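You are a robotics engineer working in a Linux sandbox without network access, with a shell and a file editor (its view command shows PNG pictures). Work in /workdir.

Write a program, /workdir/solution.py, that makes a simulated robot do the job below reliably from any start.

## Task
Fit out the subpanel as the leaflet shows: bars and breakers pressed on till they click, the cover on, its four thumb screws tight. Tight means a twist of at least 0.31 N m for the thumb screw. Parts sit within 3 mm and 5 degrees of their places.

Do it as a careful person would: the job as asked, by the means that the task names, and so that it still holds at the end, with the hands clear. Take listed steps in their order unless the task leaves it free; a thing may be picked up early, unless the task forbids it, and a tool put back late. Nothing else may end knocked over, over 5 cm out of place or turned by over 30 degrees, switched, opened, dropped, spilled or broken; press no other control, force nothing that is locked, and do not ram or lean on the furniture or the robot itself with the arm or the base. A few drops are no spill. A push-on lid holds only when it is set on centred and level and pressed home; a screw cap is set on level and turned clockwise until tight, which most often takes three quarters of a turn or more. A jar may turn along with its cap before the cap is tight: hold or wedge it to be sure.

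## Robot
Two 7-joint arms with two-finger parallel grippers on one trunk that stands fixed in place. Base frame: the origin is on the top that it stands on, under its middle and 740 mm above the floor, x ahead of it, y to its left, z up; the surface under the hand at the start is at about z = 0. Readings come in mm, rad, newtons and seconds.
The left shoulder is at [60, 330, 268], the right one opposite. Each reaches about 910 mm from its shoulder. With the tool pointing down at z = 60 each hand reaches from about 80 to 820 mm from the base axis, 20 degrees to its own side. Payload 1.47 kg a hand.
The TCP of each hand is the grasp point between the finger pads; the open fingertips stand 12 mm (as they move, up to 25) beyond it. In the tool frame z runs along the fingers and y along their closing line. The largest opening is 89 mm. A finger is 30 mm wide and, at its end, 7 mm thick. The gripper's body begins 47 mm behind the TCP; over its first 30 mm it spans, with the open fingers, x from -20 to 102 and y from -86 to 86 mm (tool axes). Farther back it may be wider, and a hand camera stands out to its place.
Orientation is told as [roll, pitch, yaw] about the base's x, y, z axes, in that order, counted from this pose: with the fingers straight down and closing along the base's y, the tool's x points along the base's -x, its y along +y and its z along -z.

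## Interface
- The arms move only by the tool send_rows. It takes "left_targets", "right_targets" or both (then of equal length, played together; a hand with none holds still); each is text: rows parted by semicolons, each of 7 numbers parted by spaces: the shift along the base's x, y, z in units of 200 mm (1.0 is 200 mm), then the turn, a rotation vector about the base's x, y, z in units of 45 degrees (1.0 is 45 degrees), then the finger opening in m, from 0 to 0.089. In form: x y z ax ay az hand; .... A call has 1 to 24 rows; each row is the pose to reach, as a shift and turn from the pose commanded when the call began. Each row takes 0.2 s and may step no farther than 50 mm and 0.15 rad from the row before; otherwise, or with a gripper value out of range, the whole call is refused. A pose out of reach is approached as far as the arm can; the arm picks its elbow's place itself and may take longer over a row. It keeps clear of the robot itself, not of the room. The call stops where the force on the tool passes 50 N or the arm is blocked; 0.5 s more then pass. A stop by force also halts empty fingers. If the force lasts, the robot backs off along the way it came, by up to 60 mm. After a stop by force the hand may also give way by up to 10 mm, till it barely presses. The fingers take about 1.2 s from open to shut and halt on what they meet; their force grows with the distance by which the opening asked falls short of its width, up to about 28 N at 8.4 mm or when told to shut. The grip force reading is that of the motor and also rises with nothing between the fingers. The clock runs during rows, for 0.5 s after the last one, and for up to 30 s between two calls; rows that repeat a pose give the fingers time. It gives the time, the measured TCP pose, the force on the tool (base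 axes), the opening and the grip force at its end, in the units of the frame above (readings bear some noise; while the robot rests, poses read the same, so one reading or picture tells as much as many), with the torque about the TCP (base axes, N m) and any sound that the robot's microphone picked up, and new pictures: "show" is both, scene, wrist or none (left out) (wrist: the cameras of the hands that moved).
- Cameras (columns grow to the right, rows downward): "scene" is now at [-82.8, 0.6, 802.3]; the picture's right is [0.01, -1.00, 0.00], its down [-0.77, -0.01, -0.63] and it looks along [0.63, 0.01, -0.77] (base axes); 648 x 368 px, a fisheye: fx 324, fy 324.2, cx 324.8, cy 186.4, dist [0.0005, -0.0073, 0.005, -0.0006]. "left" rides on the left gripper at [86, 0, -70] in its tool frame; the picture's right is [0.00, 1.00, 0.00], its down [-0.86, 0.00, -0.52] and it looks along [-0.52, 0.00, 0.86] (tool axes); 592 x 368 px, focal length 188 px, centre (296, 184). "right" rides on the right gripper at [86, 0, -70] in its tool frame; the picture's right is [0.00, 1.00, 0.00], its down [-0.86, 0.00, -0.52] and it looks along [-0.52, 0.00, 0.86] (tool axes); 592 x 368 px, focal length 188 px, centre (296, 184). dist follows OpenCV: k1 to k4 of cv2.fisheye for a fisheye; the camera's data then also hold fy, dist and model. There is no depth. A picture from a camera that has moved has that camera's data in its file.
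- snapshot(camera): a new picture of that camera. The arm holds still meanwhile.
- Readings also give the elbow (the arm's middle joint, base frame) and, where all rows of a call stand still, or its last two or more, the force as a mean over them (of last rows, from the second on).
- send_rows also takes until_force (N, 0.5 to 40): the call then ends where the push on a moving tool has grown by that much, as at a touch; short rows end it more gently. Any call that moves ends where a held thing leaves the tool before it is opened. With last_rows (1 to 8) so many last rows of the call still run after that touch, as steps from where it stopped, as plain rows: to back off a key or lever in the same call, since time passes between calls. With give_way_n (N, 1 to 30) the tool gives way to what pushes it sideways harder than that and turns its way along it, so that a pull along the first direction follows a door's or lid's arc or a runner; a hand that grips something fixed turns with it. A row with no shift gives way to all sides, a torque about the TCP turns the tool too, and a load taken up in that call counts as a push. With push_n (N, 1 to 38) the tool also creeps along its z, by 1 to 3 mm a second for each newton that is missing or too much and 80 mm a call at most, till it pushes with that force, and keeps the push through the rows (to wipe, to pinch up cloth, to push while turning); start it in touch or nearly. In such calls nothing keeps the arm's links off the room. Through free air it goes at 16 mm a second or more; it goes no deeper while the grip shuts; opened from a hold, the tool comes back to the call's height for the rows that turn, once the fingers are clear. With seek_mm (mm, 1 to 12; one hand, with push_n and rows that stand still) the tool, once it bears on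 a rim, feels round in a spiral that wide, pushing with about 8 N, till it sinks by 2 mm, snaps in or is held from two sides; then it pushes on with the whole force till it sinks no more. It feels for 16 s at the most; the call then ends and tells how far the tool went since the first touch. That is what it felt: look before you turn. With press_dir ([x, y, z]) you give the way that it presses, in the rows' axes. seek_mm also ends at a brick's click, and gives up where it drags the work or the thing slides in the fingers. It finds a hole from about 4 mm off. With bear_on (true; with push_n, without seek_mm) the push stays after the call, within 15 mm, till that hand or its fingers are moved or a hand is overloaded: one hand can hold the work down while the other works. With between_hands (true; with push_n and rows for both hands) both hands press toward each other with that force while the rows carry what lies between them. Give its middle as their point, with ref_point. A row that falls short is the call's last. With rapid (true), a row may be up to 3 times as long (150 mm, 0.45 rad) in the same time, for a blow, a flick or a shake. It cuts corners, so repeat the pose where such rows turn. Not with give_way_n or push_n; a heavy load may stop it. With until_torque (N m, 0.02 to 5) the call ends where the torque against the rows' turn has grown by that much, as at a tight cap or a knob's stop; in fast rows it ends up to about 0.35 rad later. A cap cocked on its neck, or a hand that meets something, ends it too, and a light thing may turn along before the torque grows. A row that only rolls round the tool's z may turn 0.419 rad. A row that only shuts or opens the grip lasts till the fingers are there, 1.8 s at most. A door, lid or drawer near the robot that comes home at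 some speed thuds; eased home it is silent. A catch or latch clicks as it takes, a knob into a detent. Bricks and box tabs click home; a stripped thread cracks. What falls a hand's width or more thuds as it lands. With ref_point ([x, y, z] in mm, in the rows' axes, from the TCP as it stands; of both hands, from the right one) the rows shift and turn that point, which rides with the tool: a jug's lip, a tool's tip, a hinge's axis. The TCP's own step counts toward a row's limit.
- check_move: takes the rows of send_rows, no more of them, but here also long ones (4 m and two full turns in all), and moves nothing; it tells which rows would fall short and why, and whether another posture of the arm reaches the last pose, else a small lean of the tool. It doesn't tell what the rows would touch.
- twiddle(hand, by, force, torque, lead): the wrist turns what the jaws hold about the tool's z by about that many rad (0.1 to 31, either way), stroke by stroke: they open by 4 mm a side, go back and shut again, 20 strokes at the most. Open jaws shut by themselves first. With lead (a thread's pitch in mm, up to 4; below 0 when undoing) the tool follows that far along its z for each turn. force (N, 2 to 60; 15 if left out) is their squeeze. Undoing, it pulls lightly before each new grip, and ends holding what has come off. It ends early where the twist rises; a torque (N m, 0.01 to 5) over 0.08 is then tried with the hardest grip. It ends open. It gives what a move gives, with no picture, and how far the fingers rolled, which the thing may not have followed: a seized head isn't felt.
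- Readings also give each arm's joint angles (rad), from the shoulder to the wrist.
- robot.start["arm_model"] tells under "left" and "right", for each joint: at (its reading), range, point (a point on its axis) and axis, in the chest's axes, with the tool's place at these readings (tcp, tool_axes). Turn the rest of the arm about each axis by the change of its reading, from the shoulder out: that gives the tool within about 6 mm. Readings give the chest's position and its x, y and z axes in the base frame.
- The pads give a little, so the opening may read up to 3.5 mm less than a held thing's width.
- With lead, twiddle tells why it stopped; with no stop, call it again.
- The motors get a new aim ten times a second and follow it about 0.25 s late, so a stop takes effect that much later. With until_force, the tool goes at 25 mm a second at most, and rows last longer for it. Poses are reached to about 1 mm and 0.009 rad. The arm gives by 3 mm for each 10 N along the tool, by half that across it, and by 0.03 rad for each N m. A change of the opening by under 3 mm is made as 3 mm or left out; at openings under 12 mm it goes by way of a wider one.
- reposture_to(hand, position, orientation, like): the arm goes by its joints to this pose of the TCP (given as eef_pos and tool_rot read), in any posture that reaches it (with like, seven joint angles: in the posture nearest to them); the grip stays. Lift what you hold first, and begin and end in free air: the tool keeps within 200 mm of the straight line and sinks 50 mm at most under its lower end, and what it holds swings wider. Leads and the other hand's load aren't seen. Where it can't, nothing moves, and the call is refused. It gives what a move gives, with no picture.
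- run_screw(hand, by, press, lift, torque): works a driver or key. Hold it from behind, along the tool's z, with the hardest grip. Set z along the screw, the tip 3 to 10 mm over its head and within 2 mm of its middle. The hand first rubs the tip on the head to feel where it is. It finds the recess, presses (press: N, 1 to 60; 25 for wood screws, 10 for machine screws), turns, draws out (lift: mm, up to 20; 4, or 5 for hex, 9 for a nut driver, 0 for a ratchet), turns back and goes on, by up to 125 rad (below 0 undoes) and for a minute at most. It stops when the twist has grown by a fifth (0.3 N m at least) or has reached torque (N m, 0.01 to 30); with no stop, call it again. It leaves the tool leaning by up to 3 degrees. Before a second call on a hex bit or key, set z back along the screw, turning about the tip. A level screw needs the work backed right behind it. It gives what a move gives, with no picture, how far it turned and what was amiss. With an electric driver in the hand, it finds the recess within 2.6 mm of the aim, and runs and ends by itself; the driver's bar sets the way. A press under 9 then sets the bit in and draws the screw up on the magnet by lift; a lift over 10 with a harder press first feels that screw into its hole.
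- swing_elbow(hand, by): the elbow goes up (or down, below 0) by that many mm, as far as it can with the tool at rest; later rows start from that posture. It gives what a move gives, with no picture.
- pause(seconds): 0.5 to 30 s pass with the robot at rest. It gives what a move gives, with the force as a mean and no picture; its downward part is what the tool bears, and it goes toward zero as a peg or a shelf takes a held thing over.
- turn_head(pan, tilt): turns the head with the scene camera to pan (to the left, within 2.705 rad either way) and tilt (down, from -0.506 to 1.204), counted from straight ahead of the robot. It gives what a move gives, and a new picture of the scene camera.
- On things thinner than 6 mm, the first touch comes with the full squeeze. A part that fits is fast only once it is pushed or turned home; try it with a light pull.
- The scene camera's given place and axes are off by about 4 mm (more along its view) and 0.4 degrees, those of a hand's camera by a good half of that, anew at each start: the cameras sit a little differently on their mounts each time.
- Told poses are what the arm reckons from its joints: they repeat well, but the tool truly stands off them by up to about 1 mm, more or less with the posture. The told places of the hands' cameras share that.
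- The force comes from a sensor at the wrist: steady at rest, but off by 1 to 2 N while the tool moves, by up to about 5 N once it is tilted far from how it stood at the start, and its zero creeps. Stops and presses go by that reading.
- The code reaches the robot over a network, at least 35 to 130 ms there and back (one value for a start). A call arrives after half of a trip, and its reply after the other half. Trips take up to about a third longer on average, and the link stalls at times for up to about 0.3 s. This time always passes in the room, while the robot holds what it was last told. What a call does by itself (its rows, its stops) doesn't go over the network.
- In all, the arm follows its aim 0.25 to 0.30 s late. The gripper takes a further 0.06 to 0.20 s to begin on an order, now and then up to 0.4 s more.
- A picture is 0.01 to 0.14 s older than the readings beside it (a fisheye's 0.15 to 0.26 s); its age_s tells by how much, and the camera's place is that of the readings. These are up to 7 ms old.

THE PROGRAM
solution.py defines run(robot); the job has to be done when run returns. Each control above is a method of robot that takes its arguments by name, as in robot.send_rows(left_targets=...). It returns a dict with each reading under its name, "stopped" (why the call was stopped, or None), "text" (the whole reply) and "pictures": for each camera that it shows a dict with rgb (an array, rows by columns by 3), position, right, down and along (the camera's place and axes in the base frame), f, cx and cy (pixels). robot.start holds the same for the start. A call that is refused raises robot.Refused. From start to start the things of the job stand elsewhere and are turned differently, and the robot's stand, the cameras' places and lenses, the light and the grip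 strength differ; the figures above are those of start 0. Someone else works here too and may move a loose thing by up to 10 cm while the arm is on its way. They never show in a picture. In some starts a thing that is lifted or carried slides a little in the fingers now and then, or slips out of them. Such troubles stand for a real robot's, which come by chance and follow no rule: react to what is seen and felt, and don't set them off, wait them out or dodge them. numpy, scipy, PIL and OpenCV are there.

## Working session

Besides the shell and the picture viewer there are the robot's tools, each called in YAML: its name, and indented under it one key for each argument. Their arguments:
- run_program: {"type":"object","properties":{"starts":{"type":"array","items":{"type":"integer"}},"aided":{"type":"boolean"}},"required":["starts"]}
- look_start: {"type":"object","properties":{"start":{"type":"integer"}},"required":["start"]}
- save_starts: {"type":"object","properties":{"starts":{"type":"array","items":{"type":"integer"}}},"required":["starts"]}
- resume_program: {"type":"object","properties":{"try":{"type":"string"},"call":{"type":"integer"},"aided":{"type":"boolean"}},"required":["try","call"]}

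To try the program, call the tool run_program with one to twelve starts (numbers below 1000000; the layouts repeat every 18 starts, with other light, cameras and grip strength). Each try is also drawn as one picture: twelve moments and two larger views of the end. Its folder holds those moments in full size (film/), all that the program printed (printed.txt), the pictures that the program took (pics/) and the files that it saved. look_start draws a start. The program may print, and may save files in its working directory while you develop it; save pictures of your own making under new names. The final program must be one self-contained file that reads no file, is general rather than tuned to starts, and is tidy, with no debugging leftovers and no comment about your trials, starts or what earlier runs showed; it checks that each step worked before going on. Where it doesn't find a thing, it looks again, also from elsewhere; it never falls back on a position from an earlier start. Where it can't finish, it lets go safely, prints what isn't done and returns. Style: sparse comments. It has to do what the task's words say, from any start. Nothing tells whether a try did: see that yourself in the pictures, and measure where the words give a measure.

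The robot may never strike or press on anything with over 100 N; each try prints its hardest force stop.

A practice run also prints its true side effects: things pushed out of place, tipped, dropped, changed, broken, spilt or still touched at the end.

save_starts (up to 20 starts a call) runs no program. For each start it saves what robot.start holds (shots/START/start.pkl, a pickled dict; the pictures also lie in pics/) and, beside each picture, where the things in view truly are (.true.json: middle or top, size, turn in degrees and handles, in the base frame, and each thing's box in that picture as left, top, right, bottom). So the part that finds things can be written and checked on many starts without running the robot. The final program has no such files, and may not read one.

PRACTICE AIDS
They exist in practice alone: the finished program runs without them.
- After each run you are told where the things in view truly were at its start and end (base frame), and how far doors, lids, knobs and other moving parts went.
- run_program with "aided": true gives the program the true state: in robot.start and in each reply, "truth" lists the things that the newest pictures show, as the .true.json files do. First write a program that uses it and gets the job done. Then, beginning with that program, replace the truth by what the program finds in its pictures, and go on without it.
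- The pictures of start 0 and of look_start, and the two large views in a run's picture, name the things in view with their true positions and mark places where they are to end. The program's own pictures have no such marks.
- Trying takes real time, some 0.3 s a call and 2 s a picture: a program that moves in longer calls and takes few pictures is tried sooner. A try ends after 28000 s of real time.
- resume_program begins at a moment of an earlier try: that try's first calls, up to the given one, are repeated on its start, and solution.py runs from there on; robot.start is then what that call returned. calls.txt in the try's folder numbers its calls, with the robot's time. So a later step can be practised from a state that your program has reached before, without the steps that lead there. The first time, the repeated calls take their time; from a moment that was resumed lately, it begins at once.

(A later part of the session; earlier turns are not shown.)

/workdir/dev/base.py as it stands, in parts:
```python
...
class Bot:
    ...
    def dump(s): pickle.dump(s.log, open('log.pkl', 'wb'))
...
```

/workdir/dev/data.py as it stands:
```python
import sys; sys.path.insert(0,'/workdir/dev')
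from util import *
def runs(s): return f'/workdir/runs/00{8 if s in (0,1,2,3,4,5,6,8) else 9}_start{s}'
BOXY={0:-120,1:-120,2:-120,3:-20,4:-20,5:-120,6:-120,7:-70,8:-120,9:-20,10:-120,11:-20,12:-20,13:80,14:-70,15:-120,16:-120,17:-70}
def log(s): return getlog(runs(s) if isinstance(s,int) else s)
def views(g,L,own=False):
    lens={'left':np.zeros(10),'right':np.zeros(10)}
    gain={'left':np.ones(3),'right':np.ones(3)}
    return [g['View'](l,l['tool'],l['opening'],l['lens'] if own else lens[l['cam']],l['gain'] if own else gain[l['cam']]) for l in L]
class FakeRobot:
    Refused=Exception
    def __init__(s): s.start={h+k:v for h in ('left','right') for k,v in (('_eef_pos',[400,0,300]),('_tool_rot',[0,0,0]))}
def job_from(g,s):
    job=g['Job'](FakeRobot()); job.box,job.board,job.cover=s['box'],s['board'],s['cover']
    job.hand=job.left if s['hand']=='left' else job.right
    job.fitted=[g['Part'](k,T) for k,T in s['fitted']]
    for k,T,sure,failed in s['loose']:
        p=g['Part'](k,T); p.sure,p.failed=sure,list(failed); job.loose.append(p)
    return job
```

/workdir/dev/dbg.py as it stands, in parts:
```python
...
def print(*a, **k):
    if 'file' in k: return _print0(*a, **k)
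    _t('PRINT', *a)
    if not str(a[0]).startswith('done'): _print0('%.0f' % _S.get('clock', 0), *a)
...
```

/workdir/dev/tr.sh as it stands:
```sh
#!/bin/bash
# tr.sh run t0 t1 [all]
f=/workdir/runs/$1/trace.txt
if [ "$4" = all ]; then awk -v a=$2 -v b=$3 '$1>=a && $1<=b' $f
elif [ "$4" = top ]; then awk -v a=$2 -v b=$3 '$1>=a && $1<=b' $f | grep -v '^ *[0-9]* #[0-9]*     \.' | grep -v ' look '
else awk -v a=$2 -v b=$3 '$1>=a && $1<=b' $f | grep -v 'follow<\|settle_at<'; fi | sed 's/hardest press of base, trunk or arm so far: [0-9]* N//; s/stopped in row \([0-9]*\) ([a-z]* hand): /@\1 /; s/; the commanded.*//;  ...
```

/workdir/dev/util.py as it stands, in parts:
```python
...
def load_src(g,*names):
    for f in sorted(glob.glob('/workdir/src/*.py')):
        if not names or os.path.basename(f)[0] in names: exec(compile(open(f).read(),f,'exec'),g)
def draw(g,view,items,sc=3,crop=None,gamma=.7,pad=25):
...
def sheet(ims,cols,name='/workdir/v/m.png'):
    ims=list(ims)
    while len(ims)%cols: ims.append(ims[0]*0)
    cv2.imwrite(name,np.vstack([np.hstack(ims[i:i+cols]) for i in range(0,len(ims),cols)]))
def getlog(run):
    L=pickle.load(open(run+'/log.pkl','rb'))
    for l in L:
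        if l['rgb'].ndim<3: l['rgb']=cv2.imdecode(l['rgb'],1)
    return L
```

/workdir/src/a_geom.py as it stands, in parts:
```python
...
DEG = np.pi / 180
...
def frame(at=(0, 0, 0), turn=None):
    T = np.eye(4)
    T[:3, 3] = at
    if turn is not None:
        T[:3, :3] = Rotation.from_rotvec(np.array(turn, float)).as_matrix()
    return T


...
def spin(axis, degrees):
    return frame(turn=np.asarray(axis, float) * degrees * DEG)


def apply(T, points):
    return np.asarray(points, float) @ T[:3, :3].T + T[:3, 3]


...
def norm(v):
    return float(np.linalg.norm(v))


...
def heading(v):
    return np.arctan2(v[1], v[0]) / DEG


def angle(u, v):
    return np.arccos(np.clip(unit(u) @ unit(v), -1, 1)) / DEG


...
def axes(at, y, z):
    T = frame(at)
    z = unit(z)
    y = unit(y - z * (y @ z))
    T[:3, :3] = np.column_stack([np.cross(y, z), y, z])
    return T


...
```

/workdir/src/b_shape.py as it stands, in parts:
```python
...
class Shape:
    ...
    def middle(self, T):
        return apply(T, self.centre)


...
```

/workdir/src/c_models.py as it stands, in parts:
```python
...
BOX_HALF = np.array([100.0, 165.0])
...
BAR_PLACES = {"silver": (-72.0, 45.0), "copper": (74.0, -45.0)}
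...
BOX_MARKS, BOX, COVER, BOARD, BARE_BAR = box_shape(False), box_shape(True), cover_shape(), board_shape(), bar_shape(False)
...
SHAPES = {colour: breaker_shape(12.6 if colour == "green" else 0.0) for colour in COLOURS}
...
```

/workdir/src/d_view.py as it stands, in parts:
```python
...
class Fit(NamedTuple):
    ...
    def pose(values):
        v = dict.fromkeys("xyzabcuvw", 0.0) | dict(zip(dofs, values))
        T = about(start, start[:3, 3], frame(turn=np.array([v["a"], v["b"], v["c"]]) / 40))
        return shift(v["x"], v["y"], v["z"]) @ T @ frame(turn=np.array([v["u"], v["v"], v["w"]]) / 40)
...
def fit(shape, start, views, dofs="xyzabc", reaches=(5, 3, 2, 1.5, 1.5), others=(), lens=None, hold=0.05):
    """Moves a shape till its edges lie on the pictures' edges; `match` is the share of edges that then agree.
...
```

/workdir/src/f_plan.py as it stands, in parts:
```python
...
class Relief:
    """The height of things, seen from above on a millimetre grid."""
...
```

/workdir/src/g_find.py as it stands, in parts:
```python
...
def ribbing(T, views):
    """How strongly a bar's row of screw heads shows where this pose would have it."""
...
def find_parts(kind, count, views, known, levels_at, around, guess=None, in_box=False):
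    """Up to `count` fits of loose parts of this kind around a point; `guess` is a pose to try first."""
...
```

View /workdir/v/m.png

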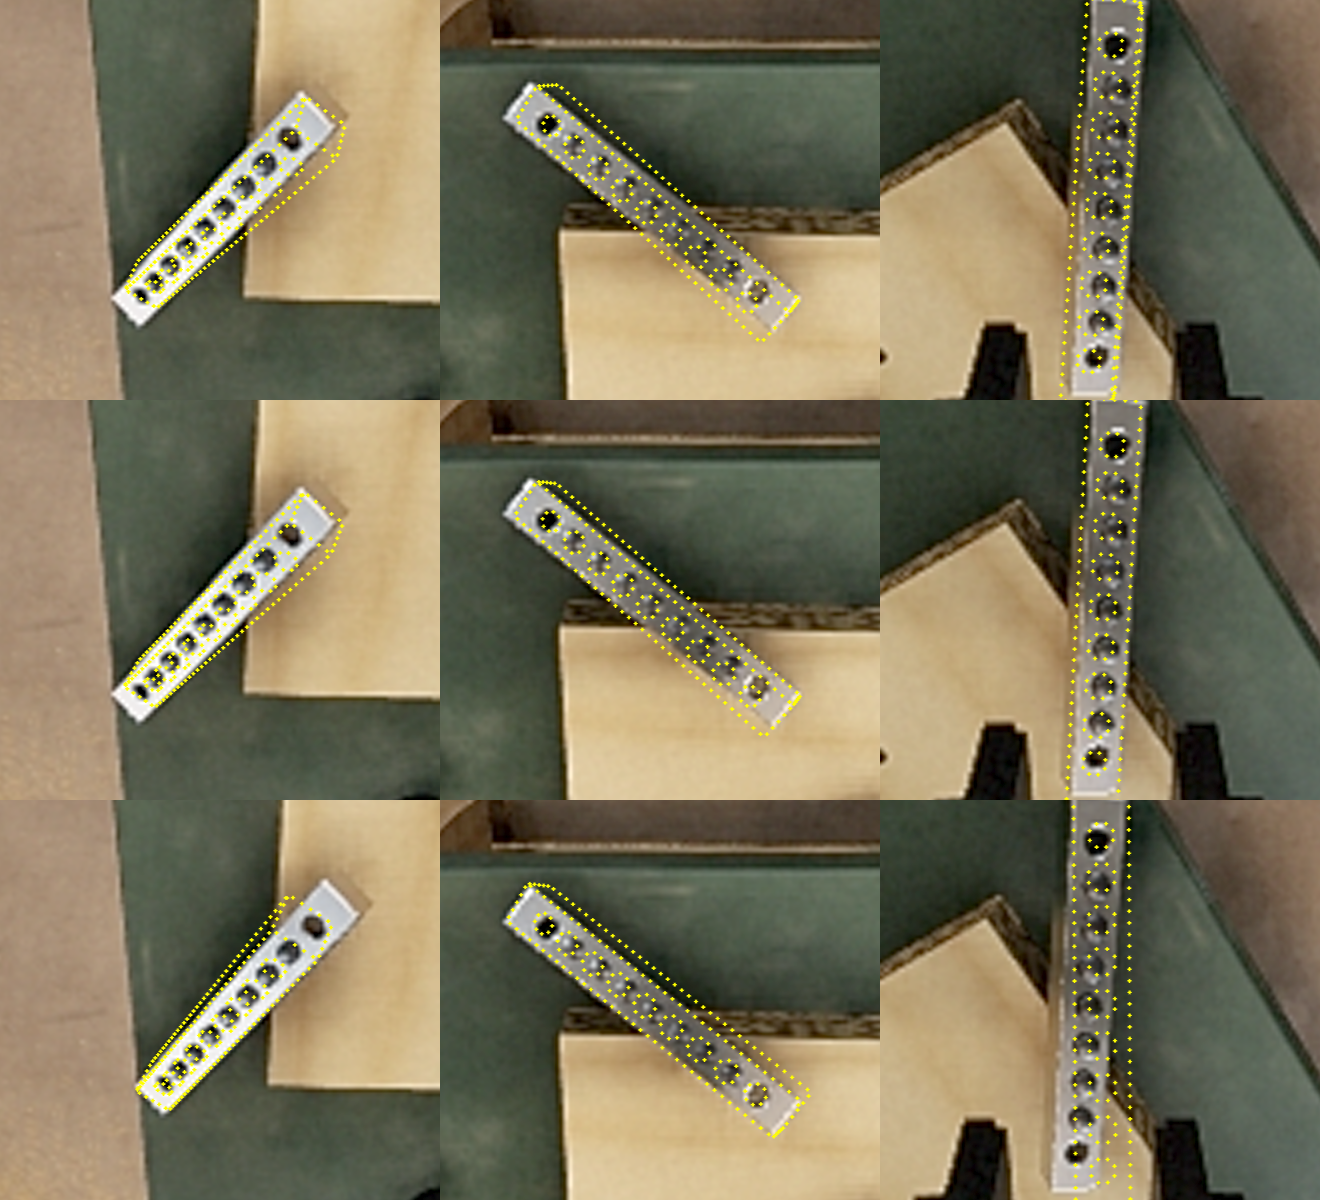

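```bash
cd /workdir && cat > dev/y2.py <<'E'
# gather bar inspections with truth
import sys; sys.path.insert(0,'/workdir/dev')
from data import *
load_src(globals())
cases=[]
for d in sorted(glob.glob('runs/0[23]*')):
    if not os.path.exists(d+'/states.pkl'): continue
    S=pickle.load(open(d+'/states.pkl','rb'))
    ss=[s for s in S if s['what']=='inspect' and s['kind'] in BAR_PLACES]
    if not ss: continue
    L=pickle.load(open(d+'/log.pkl','rb'))
    for s in ss:
        k=s['look']; ls=[]
        nxt=min([t['look'] for t in S if t['what']=='inspect' and t['look']>k]+[k+4])
        for l in L[k:min(k+4,nxt)]:
            if 'inspect' not in l['tag']: break
            ls.append(l)
        if len(ls)<2 or not ls[0]['truth']: continue
        name='neutral bar' if s['kind']=='silver' else 'ground bar'
        tr=[t for l in ls for t in l['truth'] if t['name']==name]
        if not tr or 'centre' not in tr[0] or norm((np.array(tr[0]['centre'])-s['point'])[:2])>40: continue
        if 'gain' not in ls[0]: continue
        pk=L[k+len(ls)] if k+len(ls)<len(L) and L[k+len(ls)]['tag'].startswith('pick') else None
        cases.append(dict(run=d[5:],t=ls[0]['clock'],s=s,ls=ls,truth=tr[0],pick=pk))
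pickle.dump(cases,open('v/bars.pkl','wb'))
print(len(cases))
for c in cases:
    t=c['truth']
    if 3<t['tilt']<85 or 95<t['tilt']<175: print(c['run'],int(c['t']),len(c['ls']),t['centre'],t['yaw'],t['tilt'],t['foot_top_z'],c['pick'] is not None)
E
python3 dev/y2.py
```

```text
186
028_start105 60 2 [650.0, 330.0, 21.0] -91.0 19 [0.0, 41.0] True
028_start106 501 2 [647.0, 60.0, 21.0] -89.0 20 [0.0, 43.0] True
028_start107 64 2 [684.0, 349.0, 20.0] 55.0 27 [0.0, 41.0] True
028_start108 64 4 [678.0, 320.0, 23.0] 43.0 27 [0.0, 46.0] True
029_start110 228 2 [695.0, 91.0, 20.0] -33.0 32 [-4.0, 44.0] True
029_start122 222 2 [442.0, 404.0, 18.0] -66.0 96 [0.0, 36.0] True
029_start125 101 2 [684.0, 349.0, 20.0] 55.0 27 [0.0, 41.0] True
029_start126 80 4 [678.0, 320.0, 23.0] 43.0 27 [0.0, 46.0] True
030_start124 268 2 [643.0, 59.0, 21.0] -85.0 19 [0.0, 42.0] True
030_start126 79 2 [678.0, 320.0, 23.0] 43.0 27 [0.0, 46.0] True
030_start142 503 2 [643.0, 60.0, 21.0] -85.0 20 [0.0, 42.0] True
033_start146 185 2 [695.0, 91.0, 20.0] -33.0 32 [-4.0, 44.0] True
033_start156 135 2 [650.0, 161.0, 22.0] 81.0 20 [0.0, 43.0] True
033_start156 194 2 [651.0, 161.0, 22.0] 81.0 20 [0.0, 43.0] True
033_start159 76 2 [650.0, 330.0, 21.0] -91.0 19 [0.0, 41.0] True
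033_start159 144 2 [650.0, 331.0, 21.0] -92.0 19 [0.0, 41.0] True
033_start160 401 2 [630.0, 58.0, 20.0] -70.0 18 [0.0, 40.0] True
033_start161 70 2 [684.0, 349.0, 20.0] 55.0 27 [0.0, 41.0] True
```

```bash
cd /workdir && cat > dev/y3.py <<'E'
# bar inspect regression: y3.py tilted|all [draw]
import sys,time; sys.path.insert(0,'/workdir/dev')
from data import *
load_src(globals())
cases=pickle.load(open('v/bars.pkl','rb')); ims=[]; bad=0; n=0
for c in cases:
    t,s=c['truth'],c['s']; tilted=3<t['tilt']<85 or 95<t['tilt']<175
    if sys.argv[1]=='tilted' and not tilted: continue
    if sys.argv[1]=='flat' and tilted: continue
    for l in c['ls']+[c['pick']]*(c['pick'] is not None):
        if l['rgb'].ndim<3: l['rgb']=cv2.imdecode(l['rgb'],1)
    V=views(globals(),c['ls'],True); sh=SHAPES[s['kind']]
    known=[(BOX,s['box']),(BOARD,s['board'])]+[(COVER,s['cover'])]*(s['cover'] is not None)+[(SHAPES[k],T) for k,T in s['fitted']]+[(SHAPES[p[0]],p[1]) for p in s['loose']]
    inb=bool((abs(apply(inv(s['box']),s['point'])[:2])<BOX_HALF+40).all()); c0=time.process_time()
    for k in (2,4):
        r=find_parts(s['kind'],1,V[:k],known,Relief(known).levels,s['point'],s['guess'],inb)
        if (r and r[0].match>0.6) or len(V)<=k: break
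    n+=1
    if not r: print(c['run'],int(c['t']),'NONE',t['centre'],t['tilt']); bad+=1; continue
    T=r[0].pose; z=apply(T,sh.points)[:,2]; d=sh.middle(T)-t['centre']
    dy=(heading(T[:3,1])-t['yaw']+90)%180-90; dt=angle(T[:3,2],Z)-t['tilt']
    err=norm(d)>2.5 or abs(dy)>3 or abs(dt)>6; bad+=err
    if err or sys.argv[1]=='tilted': print(c['run'],int(c['t']),k,'%.2f'%r[0].match,'d',d,'yaw %.0f tilt %.0f (%d)'%(dy,dt,t['tilt']),'z %.0f %.0f'%(z.min(),z.max()),t['foot_top_z'],'cpu %.1f'%(time.process_time()-c0),'BAD'*err,flush=True)
    if len(sys.argv)>2 and (err or sys.argv[2]=='all'): ims+=[draw(globals(),v,[(sh,T)],3,(110,100)) for v in (V[:2]+views(globals(),[c['pick'] or c['ls'][0]],True))]
print(n,'cases',bad,'bad')
if ims: sheet(ims,6)
E
python3 dev/y3.py tilted
```

```text
Traceback (most recent call last):
  File "/workdir/dev/y3.py", line 23, in <module>
    if err or sys.argv[1]=='tilted': print(c['run'],int(c['t']),k,'%.2f'%r[0].match,'d',d,'yaw %.0f tilt %.0f (%d)'%(dy,dt,t['tilt']),'z %.0f %.0f'%(z.min(),z.max()),t['foot_top_z'],'cpu %.1f'%(time.process_time()-c0),'BAD'*err,flush=True)
                                                                                                                                                                                                                          ~~~~~^~~~
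TypeError: can't multiply sequence by non-int of type 'numpy.bool'
```

```bash
cd /workdir && sed -i "s/err=norm(d)>2.5 or abs(dy)>3 or abs(dt)>6/err=bool(norm(d)>2.5 or abs(dy)>3 or abs(dt)>6)/" dev/y3.py && python3 dev/y3.py tilted
```

```text
028_start105 60 2 0.89 d [-0.07 -0.02 -0.99] yaw -0 tilt 0 (19) z -1 41 [0.0, 41.0] cpu 0.6 
028_start106 501 2 0.81 d [-1.4   0.34  0.02] yaw 0 tilt -0 (20) z 0 42 [0.0, 43.0] cpu 0.6 
028_start107 64 2 0.93 d [0.79 0.02 0.63] yaw -1 tilt -3 (27) z 1 40 [0.0, 41.0] cpu 0.6 
028_start108 64 4 0.70 d [-0.13  0.04 -1.5 ] yaw 1 tilt -3 (27) z -1 44 [0.0, 46.0] cpu 4.1 
029_start110 228 2 0.74 d [-0.04 -1.38  0.39] yaw -1 tilt -5 (32) z -3 44 [-4.0, 44.0] cpu 0.6 
029_start122 222 2 0.71 d [ 0.89 -0.25  0.73] yaw -1 tilt -5 (96) z 2 36 [0.0, 36.0] cpu 0.6 
029_start125 101 2 0.89 d [0.1  0.29 0.75] yaw -1 tilt -3 (27) z 1 40 [0.0, 41.0] cpu 0.6 
029_start126 80 4 0.69 d [-0.68 -0.04 -0.99] yaw 0 tilt -2 (27) z -0 44 [0.0, 46.0] cpu 3.6 
030_start124 268 2 0.87 d [-0.85  0.65  0.46] yaw -0 tilt 0 (19) z 1 42 [0.0, 42.0] cpu 0.6 
030_start126 79 2 0.81 d [-0.45  0.02  0.95] yaw 1 tilt 1 (27) z 1 47 [0.0, 46.0] cpu 0.6 
030_start142 503 2 0.82 d [ 0.54 -0.93 -0.64] yaw -0 tilt -1 (20) z 0 41 [0.0, 42.0] cpu 0.6 
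033_start146 185 2 0.92 d [-0.31 -0.68 -0.42] yaw -0 tilt -3 (32) z -4 43 [-4.0, 44.0] cpu 0.6 
033_start156 135 2 0.70 d [ 1.66 -0.92  1.5 ] yaw 1 tilt -20 (20) z 18 29 [0.0, 43.0] cpu 0.6 BAD
033_start156 194 2 0.77 d [ 1.62 -0.8  -0.99] yaw 0 tilt -1 (20) z 0 42 [0.0, 43.0] cpu 0.6 
033_start159 76 2 0.72 d [0.47 0.29 0.68] yaw -0 tilt 1 (19) z 1 43 [0.0, 41.0] cpu 0.6 
033_start159 144 2 0.73 d [ 0.47 -0.16 -0.39] yaw 1 tilt 1 (19) z -1 42 [0.0, 41.0] cpu 0.6 
033_start160 401 2 0.95 d [ 0.57  0.19 -1.03] yaw -0 tilt -0 (18) z -0 38 [0.0, 40.0] cpu 0.6 
033_start161 70 2 0.61 d [6.66 0.07 8.3 ] yaw 5 tilt 3 (27) z -0 57 [0.0, 41.0] cpu 0.6 BAD
18 cases 2 bad
```

```bash
cd /workdir && cat > dev/y1.py <<'E'
import sys; sys.path.insert(0,'/workdir/dev')
from data import *
load_src(globals())
run='033_start161'; L=getlog('runs/'+run); S=pickle.load(open('runs/%s/states.pkl'%run,'rb'))
s=[s for s in S if s['what']=='inspect'][0]
V=views(globals(),L[16:18],True); V3=views(globals(),L[18:19],True)
known=[(BOX,s['box']),(BOARD,s['board'])]+[(SHAPES[p[0]],p[1]) for p in s['loose']]
sh=SHAPES['silver']
ims=[]
def show(n,f):
    print(n,'%.2f'%f.match,sh.middle(f.pose),f.pose[:3,2],f.pose[:3,1],'low %.1f'%apply(f.pose,sh.points)[:,2].min(),'ribs %.2f'%ribbing(f.pose,V))
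    ims.extend(draw(globals(),v,[(sh,f.pose)],4,(110,100)) for v in V+V3)
for roll in (20,-20,0):
    y=np.array([np.cos(55*DEG)*np.cos(18*DEG),np.sin(55*DEG)*np.cos(18*DEG),-np.sin(18*DEG)])
    T=axes((0,0,0),y,Z-y*y[2])@spin(Y,roll); T=frame(np.array([684,349,20])-sh.middle(T))@T
    show('fit from truth',fit(sh,T,V,'xyzabc',(2,2,1.5,1.5)))
sheet(ims,3)
E
python3 dev/y1.py; dev/tr.sh 033_start159 70 150 all | cut -c1-200; dev/tr.sh 029_start110 225 260 all | cut -c1-200
```

```text
fit from truth 0.77 [684.68 348.56  21.03] [0.41 0.03 0.91] [ 0.56  0.78 -0.28] low 1.3 ribs 1.83
fit from truth 0.38 [683.87 349.37  21.05] [-0.06  0.36  0.93] [ 0.57  0.78 -0.27] low 2.0 ribs 0.07
fit from truth 0.47 [684.26 349.5   19.8 ] [0.11 0.23 0.97] [ 0.57  0.78 -0.26] low 2.2 ribs 0.25
 76 #40  l swing<travel<view_from<close_views [649.8 329.2 130 ] ln [0 0] yaw 90 F [-0.1 -0.2 0.3] op 88.8 J [ 17 30 -21 95 12 57 -98]
 76 #41 look 16 l view_from<close_views<inspect<refind
 79 #42  l swing<travel<view_from<close_views [650.1 329.9 129.8] ln [0 0] yaw 180 F [ 0.1 -0.5 0.1] op 88.8 J [ 17 30 -21 95 12 58 -8]
 79 #43 look 17 l view_from<close_views<inspect<refind
 79 #43 found silver 2 [('0.72', '[650 328.4 16.2] tilt 20 yaw -2.7')] cpu 1
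 79 #43 INSPECT silver [650.1 330 23.5] -> [650 328.4 16.2] tilt 20 yaw -2.7 cpu 1
 79 #43 PLAN silver [650 328.4 16.2] tilt 20 yaw -2.7 -> [426.4 -75 29.6] tilt 0 yaw 179.9 left cost 17 w 12 op 24 rel 17 g [ 0 12.3 23.4] leans 6 15 cpu 1.4
 84 #44  l swing<travel<pick<bring_nearer [652.4 347.7 130.9] ln [-4 4] yaw 88 F [ 0.3 -0.3 -0.1] op 88.8 J [ 12 34 -19 87 16 66 -105]
 86 #45  l grip<travel<pick<bring_nearer [652.4 347.7 131.4] ln [-4 4] yaw 88 F [ 0.1 -0.2 0.2] op 23.7 J [ 12 34 -19 87 16 66 -105]
 89 #46  l ease_to<travel<pick<bring_nearer [652 348 78.9] ln [-4 4] yaw 88 F [ 0.2 -0.5 0.3] op 23.7 J [ 11 38 -18 90 17 60 -106]
 89 #47 look 18 l pick<bring_nearer
 89 #47 fit pick d [-0.3 -1.1 0 ] turn [0 0 0] m 0.67
 90 #48  l swing<pick<bring_nearer [652.2 347.2 76.1] ln [-4 4] yaw 88 F [ 0.3 -0.3 0.4] op 23.7 J [ 12 38 -20 90 19 60 -107]
 95 #49  l ease_to<pick<bring_nearer [651.6 347.1 34.2] ln [-4 4] yaw 88 F [ 0.4 -0.3 0.5] op 23.7 J [ 12 42 -18 91 20 55 -107]
 96 #50  l grip<pick<bring_nearer [651.5 347.1 34.1] ln [-4 4] yaw 88 F [ 0.3 -0.4 0.5] op 12.0 J [ 12 42 -18 91 20 55 -107]
 98 #51  l ease_to<draw_out<lift<bring_nearer [652 346.6 48.7] ln [-4 4] yaw 88 F [ 0.4 -0.3 -0.6] op 12.0 J [ 12 41 -18 91 19 56 -107]
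 101 #52  l rise<lift<bring_nearer [651.7 346.7 137.7] ln [-4 4] yaw 88 F [ 0.2 -0.2 -0.5] op 12.0 J [ 12 33 -19 87 16 67 -104]
 106 #53  l swing<travel<put<bring_nearer [425.9 -87.4 131.6] ln [-15 0] yaw -90 F [ 0.1 0.2 -0.4] op 12.0 J [ 65 17 -20 116 26 39 117]
 108 #54  l ease_to<travel<put<bring_nearer [426.6 -88.2 84.5] ln [-15 0] yaw -90 F [ 0.1 -0.1 -0.1] op 12.0 J [ 63 22 -17 117 31 34 112]
 108 #55 look 19 l aim<put<bring_nearer
 108 #55 in_hand d [-0.5 0 -3.1] turn [0 9.7 0 ] m 0.39
 108 #55 fit track_box d [-0.6 -0.7 0 ] turn [0 0 0.2] m 0.57
 108 #55 fit track_box d [-0.6 -0.6 0 ] turn [0 0 0.2] m 0.58
 110 #56  l swing<aim<put<bring_nearer [425.8 -85.2 83.5] ln [-25 0] yaw -90 F [ 0.2 -0.1 -0.6] op 12.0 J [ 65 21 -20 121 53 30 93]
 110 #57 look 20 l aim<put<bring_nearer
 110 #57 in_hand d [-0.5 0 -3.1] turn [0 9.6 0 ] m 0.39
 110 #57 fit track_box d [ 0.2 -0.2 0 ] turn [0 0 0.1] m 0.44
 110 #57 fit track_box d [ 0.2 -0.1 0 ] turn [0 0 0.1] m 0.44
 111 #58  l swing<aim<put<bring_nearer [426.1 -85.3 83.7] ln [-25 0] yaw -90 F [ 0.1 0.2 -0.4] op 12.0 J [ 65 21 -20 121 52 30 93]
 113 #59  l ease_to<feel_in<put<bring_nearer [426.5 -85.5 70.3] ln [-25 0] yaw -90 F [-0.1 0.3 0 ] T [ 50 -10 0] op 12.0 @6 TOUCH
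 115 #60  l ease_to<draw_out<put<bring_nearer [426 -86.1 84.2] ln [-25 0] yaw -90 F [-0.1 0 -0.3] op 12.0 J [ 65 21 -20 121 52 30 93]
 116 #61  l ease_to<put<bring_nearer [426 -86.1 83.9] ln [-25 0] yaw -90 F [ 0.2 0.1 -0.5] op 12.0 J [ 65 21 -20 121 52 30 93]
 116 #62 look 21 l aim<put<bring_nearer
 116 #62 in_hand d [0 0 0] turn [ 0 0 0] m 0.19
 116 #62 fit track_box d [-0.1 0 0 ] turn [ 0 0 0] m 0.46
 116 #62 fit track_box d [-0.1 0.1 0 ] turn [ 0 0 0] m 0.46
 117 #63  l swing<aim<put<bring_nearer [426 -89.3 84.6] ln [-15 0] yaw -90 F [ 0 0 -1] op 12.0 J [ 67 23 -21 117 33 35 112]
 117 #64 look 22 l aim<put<bring_nearer
 117 #64 in_hand d [-0.5 0 -3.1] turn [ 0 9.7 0 ] m 0.40
 117 #64 fit track_box d [0.4 0.4 0 ] turn [0 0 0] m 0.57
 117 #64 fit track_box d [0.3 0.8 0 ] turn [0 0 0] m 0.57
 119 #65  l swing<aim<put<bring_nearer [426.2 -84.6 84.2] ln [-25 0] yaw -90 F [-0.2 0 0 ] op 12.0 J [ 65 21 -20 122 53 30 93]
 119 #66 look 23 l aim<put<bring_nearer
 119 #66 in_hand d [-0.5 0 -3.1] turn [ 0 9.7 0 ] m 0.41
 119 #66 fit track_box d [-0.1 -0.8 0 ] turn [0 0 0.1] m 0.48
 119 #66 fit track_box d [-0.1 -0.7 0 ] turn [0 0 0.1] m 0.48
 120 #67  l swing<aim<put<bring_nearer [426 -86 83.8] ln [-25 0] yaw -90 F [-0.2 -0.2 -0.1] op 12.0 J [ 65 21 -20 121 53 30 93]
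 122 #68  l ease_to<feel_in<put<bring_nearer [426.6 -85.7 70.2] ln [-25 0] yaw -90 F [0.3 0.2 0.1] T [ 40 -10 -20] op 12.0 @5 TOUCH
 124 #69  l ease_to<draw_out<put<bring_nearer [425.7 -86.1 84.2] ln [-25 0] yaw -90 F [ 0.2 -0.1 -0.1] op 12.0 J [ 65 21 -20 122 52 30 93]
 125 #70  l ease_to<put<bring_nearer [425.6 -85.9 83.9] ln [-25 0] yaw -90 F [ 0.1 0.1 -0.2] op 12.0 J [ 65 21 -20 122 52 30 93]
 126 #71  l rise<travel<bring_nearer [425.2 -85.4 132.5] ln [-25 0] yaw -90 F [ 0 -0.3 -0.5] op 12.0 J [ 67 15 -23 122 44 34 101]
 131 #72  l swing<travel<bring_nearer [651.8 347.2 141.3] ln [-4 4] yaw 88 F [ 0.1 -0.3 -0.4] op 12.0 J [ 11 33 -18 87 14 67 -103]
 135 #73  l ease_to<travel<bring_nearer [651.4 346.9 54.1] ln [-4 4] yaw 88 F [ 0.2 -0.4 -0.7] op 12.0 J [ 11 40 -17 91 17 56 -106]
 136 #74  l ease_to<feel_in<bring_nearer [651.6 347 42 ] ln [-4 4] yaw 88 F [-0.2 0 -0.5] op 12.0 J [ 10 41 -17 91 18 55 -106]
 139 #75  l ease_to<arrived<feel_in<bring_nearer [651.9 347.1 34.1] ln [-4 4] yaw 88 F [-0.8 -0.4 2.3] op 12.0 J [ 10 42 -16 91 18 54 -106]
 140 #76  l grip<release<bring_nearer [652.2 347 32.1] ln [-4 4] yaw 88 F [0.4 0 0.1] op 24.1 J [ 10 42 -16 91 18 54 -107]
 140 #76 PRINT silver: it does not go into its place; trying again
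 140 #76 LET GO
 141 #77  l rise<let_go [651.2 347.3 131.6] ln [-4 4] yaw 88 F [ 0.2 -0.4 0.6] op 24.1 J [ 12 34 -19 88 16 66 -104]
 142 #78  l swing<travel<view_from<close_views [649.9 329.7 130.2] ln [0 0] yaw 90 F [ 0 -0.7 0.2] op 24.1 J [ 17 30 -21 95 12 58 -98]
 144 #79  l grip<travel<view_from<close_views [649.9 329.4 129.9] ln [0 0] yaw 90 F [ 0 -0.4 0.3] op 88.8 J [ 17 30 -21 95 12 57 -98]
 144 #80 look 24 l view_from<close_views<inspect<refind
 147 #81  l swing<travel<view_from<close_views [650.2 328.9 129.5] ln [ 0 0] yaw -180 F [-0.3 -0.4 0.2] op 88.8 J [ 18 30 -22 95 13 57 -8]
 147 #82 look 25 l view_from<close_views<inspect<refind
 147 #82 found silver 2 [('0.73', '[649.9 328.9 15.2] tilt 20 yaw -3.3')] cpu 1
 147 #82 INSPECT silver [650.1 329.2 21.7] -> [649.9 328.9 15.2] tilt 20 yaw -3.3 cpu 1
 147 #82 PLAN silver [649.9 328.9 15.2] tilt 20 yaw -3.3 -> [425.8 -76.2 29.6] tilt 0 yaw -179.8 left cost 17 w 12 op 24 rel 17 g [ 0 12.3 23.4] leans 7 15 cpu 1.1
 225 #118  l rise<travel<view_from<close_views [423 -72.1 128.4] ln [0 0] yaw 90 F [-0.4 0 0.2] op 0.0 J [ 63 21 -17 109 7 52 -47]
 227 #119  l swing<travel<view_from<close_views [675.6 96.7 130 ] ln [0 0] yaw 90 F [-0.3 -0.6 0.4] op 0.0 J [ 33 45 -19 71 14 67 -76]
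 229 #120  l grip<travel<view_from<close_views [675.5 96.2 129.9] ln [ 0 0] yaw 90 F [-0.4 -0.3 0.2] op 88.8 J [ 33 45 -19 71 14 67 -76]
 229 #121 look 32 l view_from<close_views<inspect<refind
 231 #122  l swing<travel<view_from<close_views [676 96.2 130.1] ln [0 0] yaw -180 F [-0.5 -0.5 0.5] op 88.8 J [ 35 45 -22 71 17 67 12]
 231 #123 look 33 l view_from<close_views<inspect<refind
 231 #123 found copper 2 [('0.74', '[694.2 92.2 15.2] tilt 27 yaw 50.0')] cpu 1
 231 #123 INSPECT copper [694.6 89.2 20.5] -> [694.2 92.2 15.2] tilt 27 yaw 50.0 cpu 1
 231 #123 PLAN copper [694.2 92.2 15.2] tilt 27 yaw 50.0 -> [ 571.3 -165.4 29.6] tilt 0 yaw -0.1 left cost 45 w 12 op 24 rel 17 g [ 0 -10.4 25.3] leans 17 30 cpu 0.7
 234 #124  l swing<travel<pick<bring_nearer [705.6 75.2 136.7] ln [ 7 -16] yaw 139 F [-0.1 -0.5 0.3] op 88.8 J [ 40 43 -21 78 1 50 -16]
 236 #125  l grip<travel<pick<bring_nearer [705.6 75.5 136.6] ln [ 7 -16] yaw 139 F [-0.1 -0.3 0.3] op 23.9 J [ 40 43 -21 78 1 50 -16]
 239 #126  l ease_to<travel<pick<bring_nearer [705.7 75.8 78.7] ln [ 7 -16] yaw 139 F [-0.3 -0.6 0.5] op 23.9 J [ 39 47 -20 80 1 43 -15]
 239 #127 look 34 l pick<bring_nearer
 239 #127 fit pick d [-0.1 0.5 0 ] turn [ 0 0 1.1] m 0.61
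 240 #128  l swing<pick<bring_nearer [706.1 76.2 75.5] ln [ 8 -16] yaw 140 F [-0.2 -0.3 0.3] op 23.9 J [ 41 48 -23 80 4 43 -16]
 245 #129  l ease_to<pick<bring_nearer [705.2 76.2 34.1] ln [ 8 -16] yaw 140 F [ 0 -0.6 0.4] op 23.9 J [ 41 52 -22 80 5 39 -15]
 246 #130  l grip<pick<bring_nearer [705.9 75.8 34.4] ln [ 8 -16] yaw 140 F [ 0.5 -0.7 0.7] op 12.0 J [ 41 52 -22 80 5 39 -15]
 249 #131  l ease_to<draw_out<lift<bring_nearer [705.8 76.6 48.2] ln [ 8 -16] yaw 140 F [-0.2 -0.5 -0.4] op 12.0 J [ 41 51 -22 80 4 41 -15]
 252 #132  l rise<lift<bring_nearer [705.4 76.5 141.2] ln [ 8 -16] yaw 140 F [ 0 -0.5 -0.5] op 12.0 J [ 41 43 -23 77 2 51 -16]
 253 #133  l swing<travel<put<bring_nearer [642.5 -55.6 149.6] ln [-12 -8] yaw 114 F [-0.6 -0.3 -0.3] op 12.0 J [ 45 42 -19 76 23 53 -46]
 255 #134  l swing<travel<put<bring_nearer [ 571 -176.1 132.2] ln [-30 0] yaw 90 F [-0.9 -0.5 0.3] op 12.0 J [ 54 45 -21 78 51 50 -80]
 257 #135  l ease_to<travel<put<bring_nearer [ 571.5 -176.1 87.7] ln [-30 0] yaw 90 F [-1.1 -0.4 0.4] op 12.0 J [ 52 48 -18 78 53 46 -83]
 257 #136 look 35 l aim<put<bring_nearer
 257 #136 in_hand d [ 0.1 0 0.1] turn [ 0 -0.1 0 ] m 0.52
 257 #136 fit track_box d [0.9 0.1 0 ] turn [ 0 0 0] m 0.70
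 258 #137  l swing<aim<put<bring_nearer [ 572 -175.2 87.6] ln [-30 0] yaw 90 F [-1.2 -0.5 0.5] op 12.0 J [ 52 48 -18 78 53 46 -83]
 260 #138  l ease_to<feel_in<put<bring_nearer [ 572.1 -175.6 64.3] ln [-30 0] yaw 90 F [-0.8 -0.3 0.3] op 12.0 J [ 52 50 -17 78 54 44 -85]
```

```bash
cd /workdir && cat src/f_plan.py
```

```text
# ---------------------------------------------------------------- planning grasps

MARGINS = (0.5, 1.5, 3.0, 5.0, 8.0)
CROWDING = np.array([np.inf, 30, 12, 4, 1, 0])
MOST_LEAN, MOST_SLOPE, MOST_DROP = 68, 28, 16.0
AWKWARD = 240


class Relief:
    """The height of things, seen from above on a millimetre grid."""

    CORNER, SIZE = np.array([100, -1000]), np.array([800, 2000])

    def __init__(self, things):
        self.height = np.zeros(self.SIZE, np.float32)
        self.height += stand_height(self.CORNER[0] + np.arange(self.SIZE[0]))[:, None]
        for shape, T in things:
            for (normals, offsets), hull in zip(shape.solids, shape.hulls):
                cells = self.cells(apply(T, hull))
                window = tuple(slice(c.min(), c.max() + 1) for c in cells)
                xy = np.moveaxis(np.mgrid[window], 0, -1) + self.CORNER
                normals = normals @ T[:3, :3].T
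                up = np.where(abs(normals[:, 2]) < 1e-6, 1e-6, normals[:, 2])
                z = (offsets + normals @ T[:3, 3] - xy @ normals[:, :2].T) / up
                top, bottom = z[..., up > 0].min(-1), z[..., up < 0].max(-1)
                self.height[window] = np.maximum(self.height[window], np.where(top > bottom, top, 0))

    def cells(self, points):
        return tuple((points[..., k] - self.CORNER[k] + 0.5).astype(int).clip(0, self.SIZE[k] - 1) for k in (0, 1))

    @cached_property
    def layers(self):
        discs = [cv2.getStructuringElement(cv2.MORPH_ELLIPSE, (2 * int(margin) + 1,) * 2) for margin in MARGINS]
        return [cv2.dilate(self.height, disc) + margin / 2 for disc, margin in zip(discs, MARGINS)]

    def margins_kept(self, poses, points):
        placed = apply_all(poses, points)
        cells = self.cells(placed)
        return sum((placed[..., 2] > layer[cells]).all(1).astype(int) for layer in self.layers)

    def crowding(self, poses, width, opening):
        """A cost for how near the gripper comes to things on its way straight down to these poses."""
        fingers = self.margins_kept(poses, finger_points(width, opening))
        return np.where(self.margins_kept(poses, body_points(opening)) >= 4, CROWDING[fingers], np.inf)

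    def levels(self, point):
        """The heights of the main flat faces around a point."""
        row, column = self.cells(np.asarray(point))
        patch = self.height[max(row - 40, 0):row + 41, max(column - 40, 0):column + 41]
        heights, counts = np.unique(patch.round(1), return_counts=True)
        return [float(heights[k]) for k in np.argsort(-counts)[:3] if counts[k] > 150] or [0.0]

    @cached_property
    def flats(self):
        return sum(cv2.distanceTransform((abs(self.height - level) < 1).astype(np.uint8), cv2.DIST_L2, 3) for level in (0, BOARD_TOP))

    def room(self, points):
        """How far the surface stays flat and low around each point."""
        return self.flats[self.cells(points)]


class Part:
    def __init__(self, kind, pose, sure=True):
        self.kind, self.shape, self.pose, self.sure = kind, SHAPES[kind], pose, sure
        self.failed, self.doubted = [], False

    @property
    def middle(self):
        return self.shape.middle(self.pose)

    @property
    def turns_needed(self):
        """How many quarter turns in the fingers it takes to stand it upright."""
        tilt = angle(self.pose[:3, 2], Z)
        if tilt < 45:
            return 0
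        return 1 if (abs(self.pose[2, 1]) > 0.7 if self.kind in BAR_PLACES else tilt < 135) else 2

    def is_at(self, goal):
        turned = self.kind in COLOURS and angle(self.pose[:3, 0], goal[:3, 0]) > 6
        way = self.pose[:3, 3] - goal[:3, 3]
        return norm(way[:2]) < 2.5 and abs(way[2]) < 4.5 and angle(self.pose[:3, 2], Z) < 10 and not turned

    def pinches(self):
        """Where it can be pinched: point, closing line, width and a cost, in its own frame."""
        if self.kind == "screw":
            level = heading(np.cross(self.pose[2, :3], Z))
            height, width = (3.5, 5) if self.turns_needed == 2 else (21.5, 25)
            return [((0, 0, height), spin(Z, level + a)[:3, 0], width, 0) for a in range(0, 180, 15)] + [((0, 0, 14.1), Z, 28, 10)]
        if self.kind in BAR_PLACES:
            return [((0, y, 5.8), line, 12, abs(y) / 8) for y in (0, -17, 17, -34, 34) for line in (X, Z)]
        wide = round(2 * self.shape.hulls[2][:, 1].max())
        sides = [((x, 0, z), Y, wide, 6) for x, z in ((0, 50), (0, 26), (-24, 26), (24, 26))]
        upright = [((-14, 0, 27.8), Z, 56, 15), ((-32, 0, 19.9), Z, 40, 18), ((32, 0, 19.9), Z, 40, 18)]
        return [((0, 0, 47), X, 44, 0), ((0, 0, 53), X, 44, 25), ((0, 0, 26), X, 73, 8)] + sides + upright

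    def grasps(self):
        """Sets of tool poses in its frame that differ in how deep and how far aside they take it: poses, costs, width."""
        aside, bite = np.array(list(itertools.product((0, -4, 4, -8, 8, -12, 12), (3, 4, 5, 7)))).T
        for point, line, width, cost in self.pinches():
            if abs(90 - angle(self.pose[:3, :3] @ line, Z)) > MOST_SLOPE:
                continue
            offsets = np.array([shift(x, 0, z - tip_reach(width)) for x, z in zip(aside, bite)])
            for side, turn in itertools.product((1, -1), np.arange(0, 360, 7.5)):
                along = spin(line, turn)[:3, :3] @ (X if line[2] else Z)
                if angle(self.pose[:3, :3] @ along, -Z) < MOST_LEAN:
                    yield axes(point, side * line, along) @ offsets, cost + (aside / 4) ** 2 + 2 * (7 - bite), width

    def rests(self, turns):
        """Its resting attitudes that are this many quarter turns from upright."""
        if self.kind == "screw":
            rolls = range(0, 180, 30) if self.turns_needed == 2 else [heading(self.pose[2, :2]) + 180]
            return [[], [spin(Y, 90) @ spin(Z, -roll) for roll in rolls], [spin(Y, 180)]][turns]
        about_x, about_y = ([spin(axis, a) for a in (90, -90)] for axis in (X, Y))
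        return ([[np.eye(4)], about_x, about_y] if self.kind in BAR_PLACES else [[np.eye(4)], about_x + about_y, []])[turns]


class Move(NamedTuple):
    cost: float
    hand: Hand
    grasp: np.ndarray
    width: float
    opening: float
    target: np.ndarray
    release: float


def effort(hand, poses, lift, leaning=1.0):
    """A cost for leaning the tool and stretching the arm, at these poses and `lift` above them."""
    lean, slope = np.arccos(-poses[..., 2, 2].clip(-1, 1)) / DEG, np.arcsin(abs(poses[..., 2, 1]).clip(0, 1)) / DEG
    cost = np.where((lean < MOST_LEAN) & (slope < MOST_SLOPE), leaning * ((lean / 15) ** 2 + ramp(lean, 2, 6)) + (slope / 8) ** 2, np.inf)
    some = np.isfinite(cost)
    strain = np.maximum(hand.strain(poses[some]), hand.strain(shift(z=lift) @ poses[some]))
    cost[some] += np.where(strain > 1.06, np.inf, np.interp(strain, [0.85, 1, 1.002, 1.06], [0, 6, 150, 250]))
    return cost


def roomiest(relief, poses, width, openings):
    """For each pose, the cost of the best opening, and that opening; `openings` maps extra widths to their own costs."""
    costs = np.array([relief.crowding(poses, width, width + more) + extra for more, extra in openings.items()])
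    return costs.min(0), width + np.array(list(openings))[costs.argmin(0)]


def clearance(relief, T, move):
    """How far above a pose the tool has to stop for the fingers to stay off the things beside it."""
    lifts = np.arange(-3, MOST_DROP + 5, 0.5)
    kept = relief.margins_kept(np.array([shift(z=lift) @ T for lift in lifts]), finger_points(move.width, move.release))
    return lifts[(kept >= 2).argmax()] + 0.7


def plan_move(hand, part, targets, extras, here, there, limit):
    """The cheapest grasp, under `limit`, with which this hand takes a part to one of the target poses."""
    sets = list(part.grasps())
    if not sets or not len(targets):
        return None
    lifts = [CLEAR - apply(T, part.shape.points)[:, 2].min() for T in (part.pose, targets[0])]
    central = np.array([poses[1] for poses, _, _ in sets])
    picking = effort(hand, part.pose @ central, lifts[0])
    for T in part.failed:
        picking += 20 * np.exp(-((part.pose @ central - T)[:, :3, :3] ** 2).sum((1, 2)) / 0.4)
    putting = effort(hand, targets @ central[:, None], lifts[1], 2.5 if part.kind == "screw" else 1.2) + extras
    bounds = picking + putting.min(1) + [costs.min() for _, costs, _ in sets]
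    own, best = Relief([(part.shape, part.pose)]), None
    for k in np.argsort(bounds):
        if bounds[k] >= limit:
            break
        grasps, costs, width = sets[k]
        picks = part.pose @ grasps
        usual, wide = (np.where(own.margins_kept(picks, np.vstack([finger_points(gap, gap), body_points(width)])) >= 2, 0, np.inf)
                       for gap in (width + 12, min(width + 32, 88)))
        crowding, openings = roomiest(here, picks, width, {12: usual, 6: usual + 6, min(32, 88 - width): wide + 30})
        clear = [not part.shape.holds(apply(grasp, finger_points(width + 2, width + 6)), 0.5).any() for grasp in grasps]
        costs = np.where(clear, picking[k] + costs + crowding, np.inf)
        for t in np.argsort(putting[k])[:10]:
            some = np.flatnonzero(costs + putting[k, t] < limit)
            if len(some):
                crowding, releases = roomiest(there, targets[t] @ grasps[some], width, {10: 0, 5: 2})
                totals = costs[some] + putting[k, t] + crowding
                g = totals.argmin()
                if totals[g] < limit:
                    limit = totals[g]
                    best = Move(limit, hand, grasps[some[g]], width, openings[some[g]], targets[t], releases[g])
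    return best


def pushes(hand, shape, pose, lengths, spread, fixed, relief):
    """Ways to slide a thing over the table, clear of `fixed`, with shut fingertips: cost, first tool pose and travel."""
    points, middle = apply(pose, shape.points), shape.middle(pose)
    low, high = points.min(0), points.max(0)
    core = np.mgrid[tuple(slice(a, b, 3) for a, b in zip(low, high))].reshape(3, -1).T
    core = core[shape.holds(apply(inv(pose), core), -1.5)]
    for length, turn in itertools.product(lengths, (0, 180, 90, 270, 45, 135, 225, 315)[:8 if spread == 1 else 4]):
        way = spin(Z, heading(pose[:3, 1]) + turn)[:3, 0]
        slides = np.arange(0, length + 6, 5)[:, None] * way
        swept = core + slides[:, None]
        blocked = (fixed.height[fixed.cells(swept)] > np.maximum(core[:, 2], stand_height(swept[..., 0] - 1)) + 1).any()
        if blocked or middle[0] + length * way[0] > max(680, middle[0] + 5):
            continue
        choices = []
        for (yaw, half, asides), height in itertools.product(((0, 15, (0, -3, 3, -5, 5)), (90, 13, (0, -6, 6, -11, 11))), (0.3, 0.5)):
            behind = middle + (dot(points - middle, way).min() - half - 5) * way
            behind[2] = low[2] + height * min(high[2] - low[2], 26)
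            for aside, flip, lean in itertools.product(asides, (0, 180), (0, -11, 11, -22, 22)):
                T = frame(behind + spread * aside * np.cross(Z, way)) @ spin(way, lean) @ pointing_down(tip_reach(0) * Z, heading(way) + yaw + flip)
                poses = np.array([frame(slide) @ T for slide in slides[::2]])
                choices.append(((relief.crowding(poses, 0, 0) + effort(hand, poses, CLEAR)).max() + abs(aside) + 8 * height, T))
        cost, T = min(choices, key=lambda choice: choice[0])
        if cost < np.inf:
            yield cost + length / 3, T, length * way
```

```bash
cd /workdir && grep -h "PRINT" runs/029_start110/trace.txt | grep -v done | cut -c1-150 | head; cat > dev/y4.py <<'E'
import sys; sys.path.insert(0,'/workdir/dev')
from data import *
ims=[]
for run,ks in eval(sys.argv[1]):
    L=getlog('runs/'+run)
    for k in ks: ims.append(cv2.resize(L[k]['rgb'][60:330,196:396,::-1],None,fx=2,fy=2,interpolation=cv2.INTER_CUBIC))
sheet(ims,4)
E
python3 dev/y4.py "[('033_start159',[18,19,21,27])]"
```

```text
 198 #101 PRINT silver: the fingers closed to 0.0 mm, not 12; trying again
1430 #638 PRINT screw: it does not turn down tight; trying again
```

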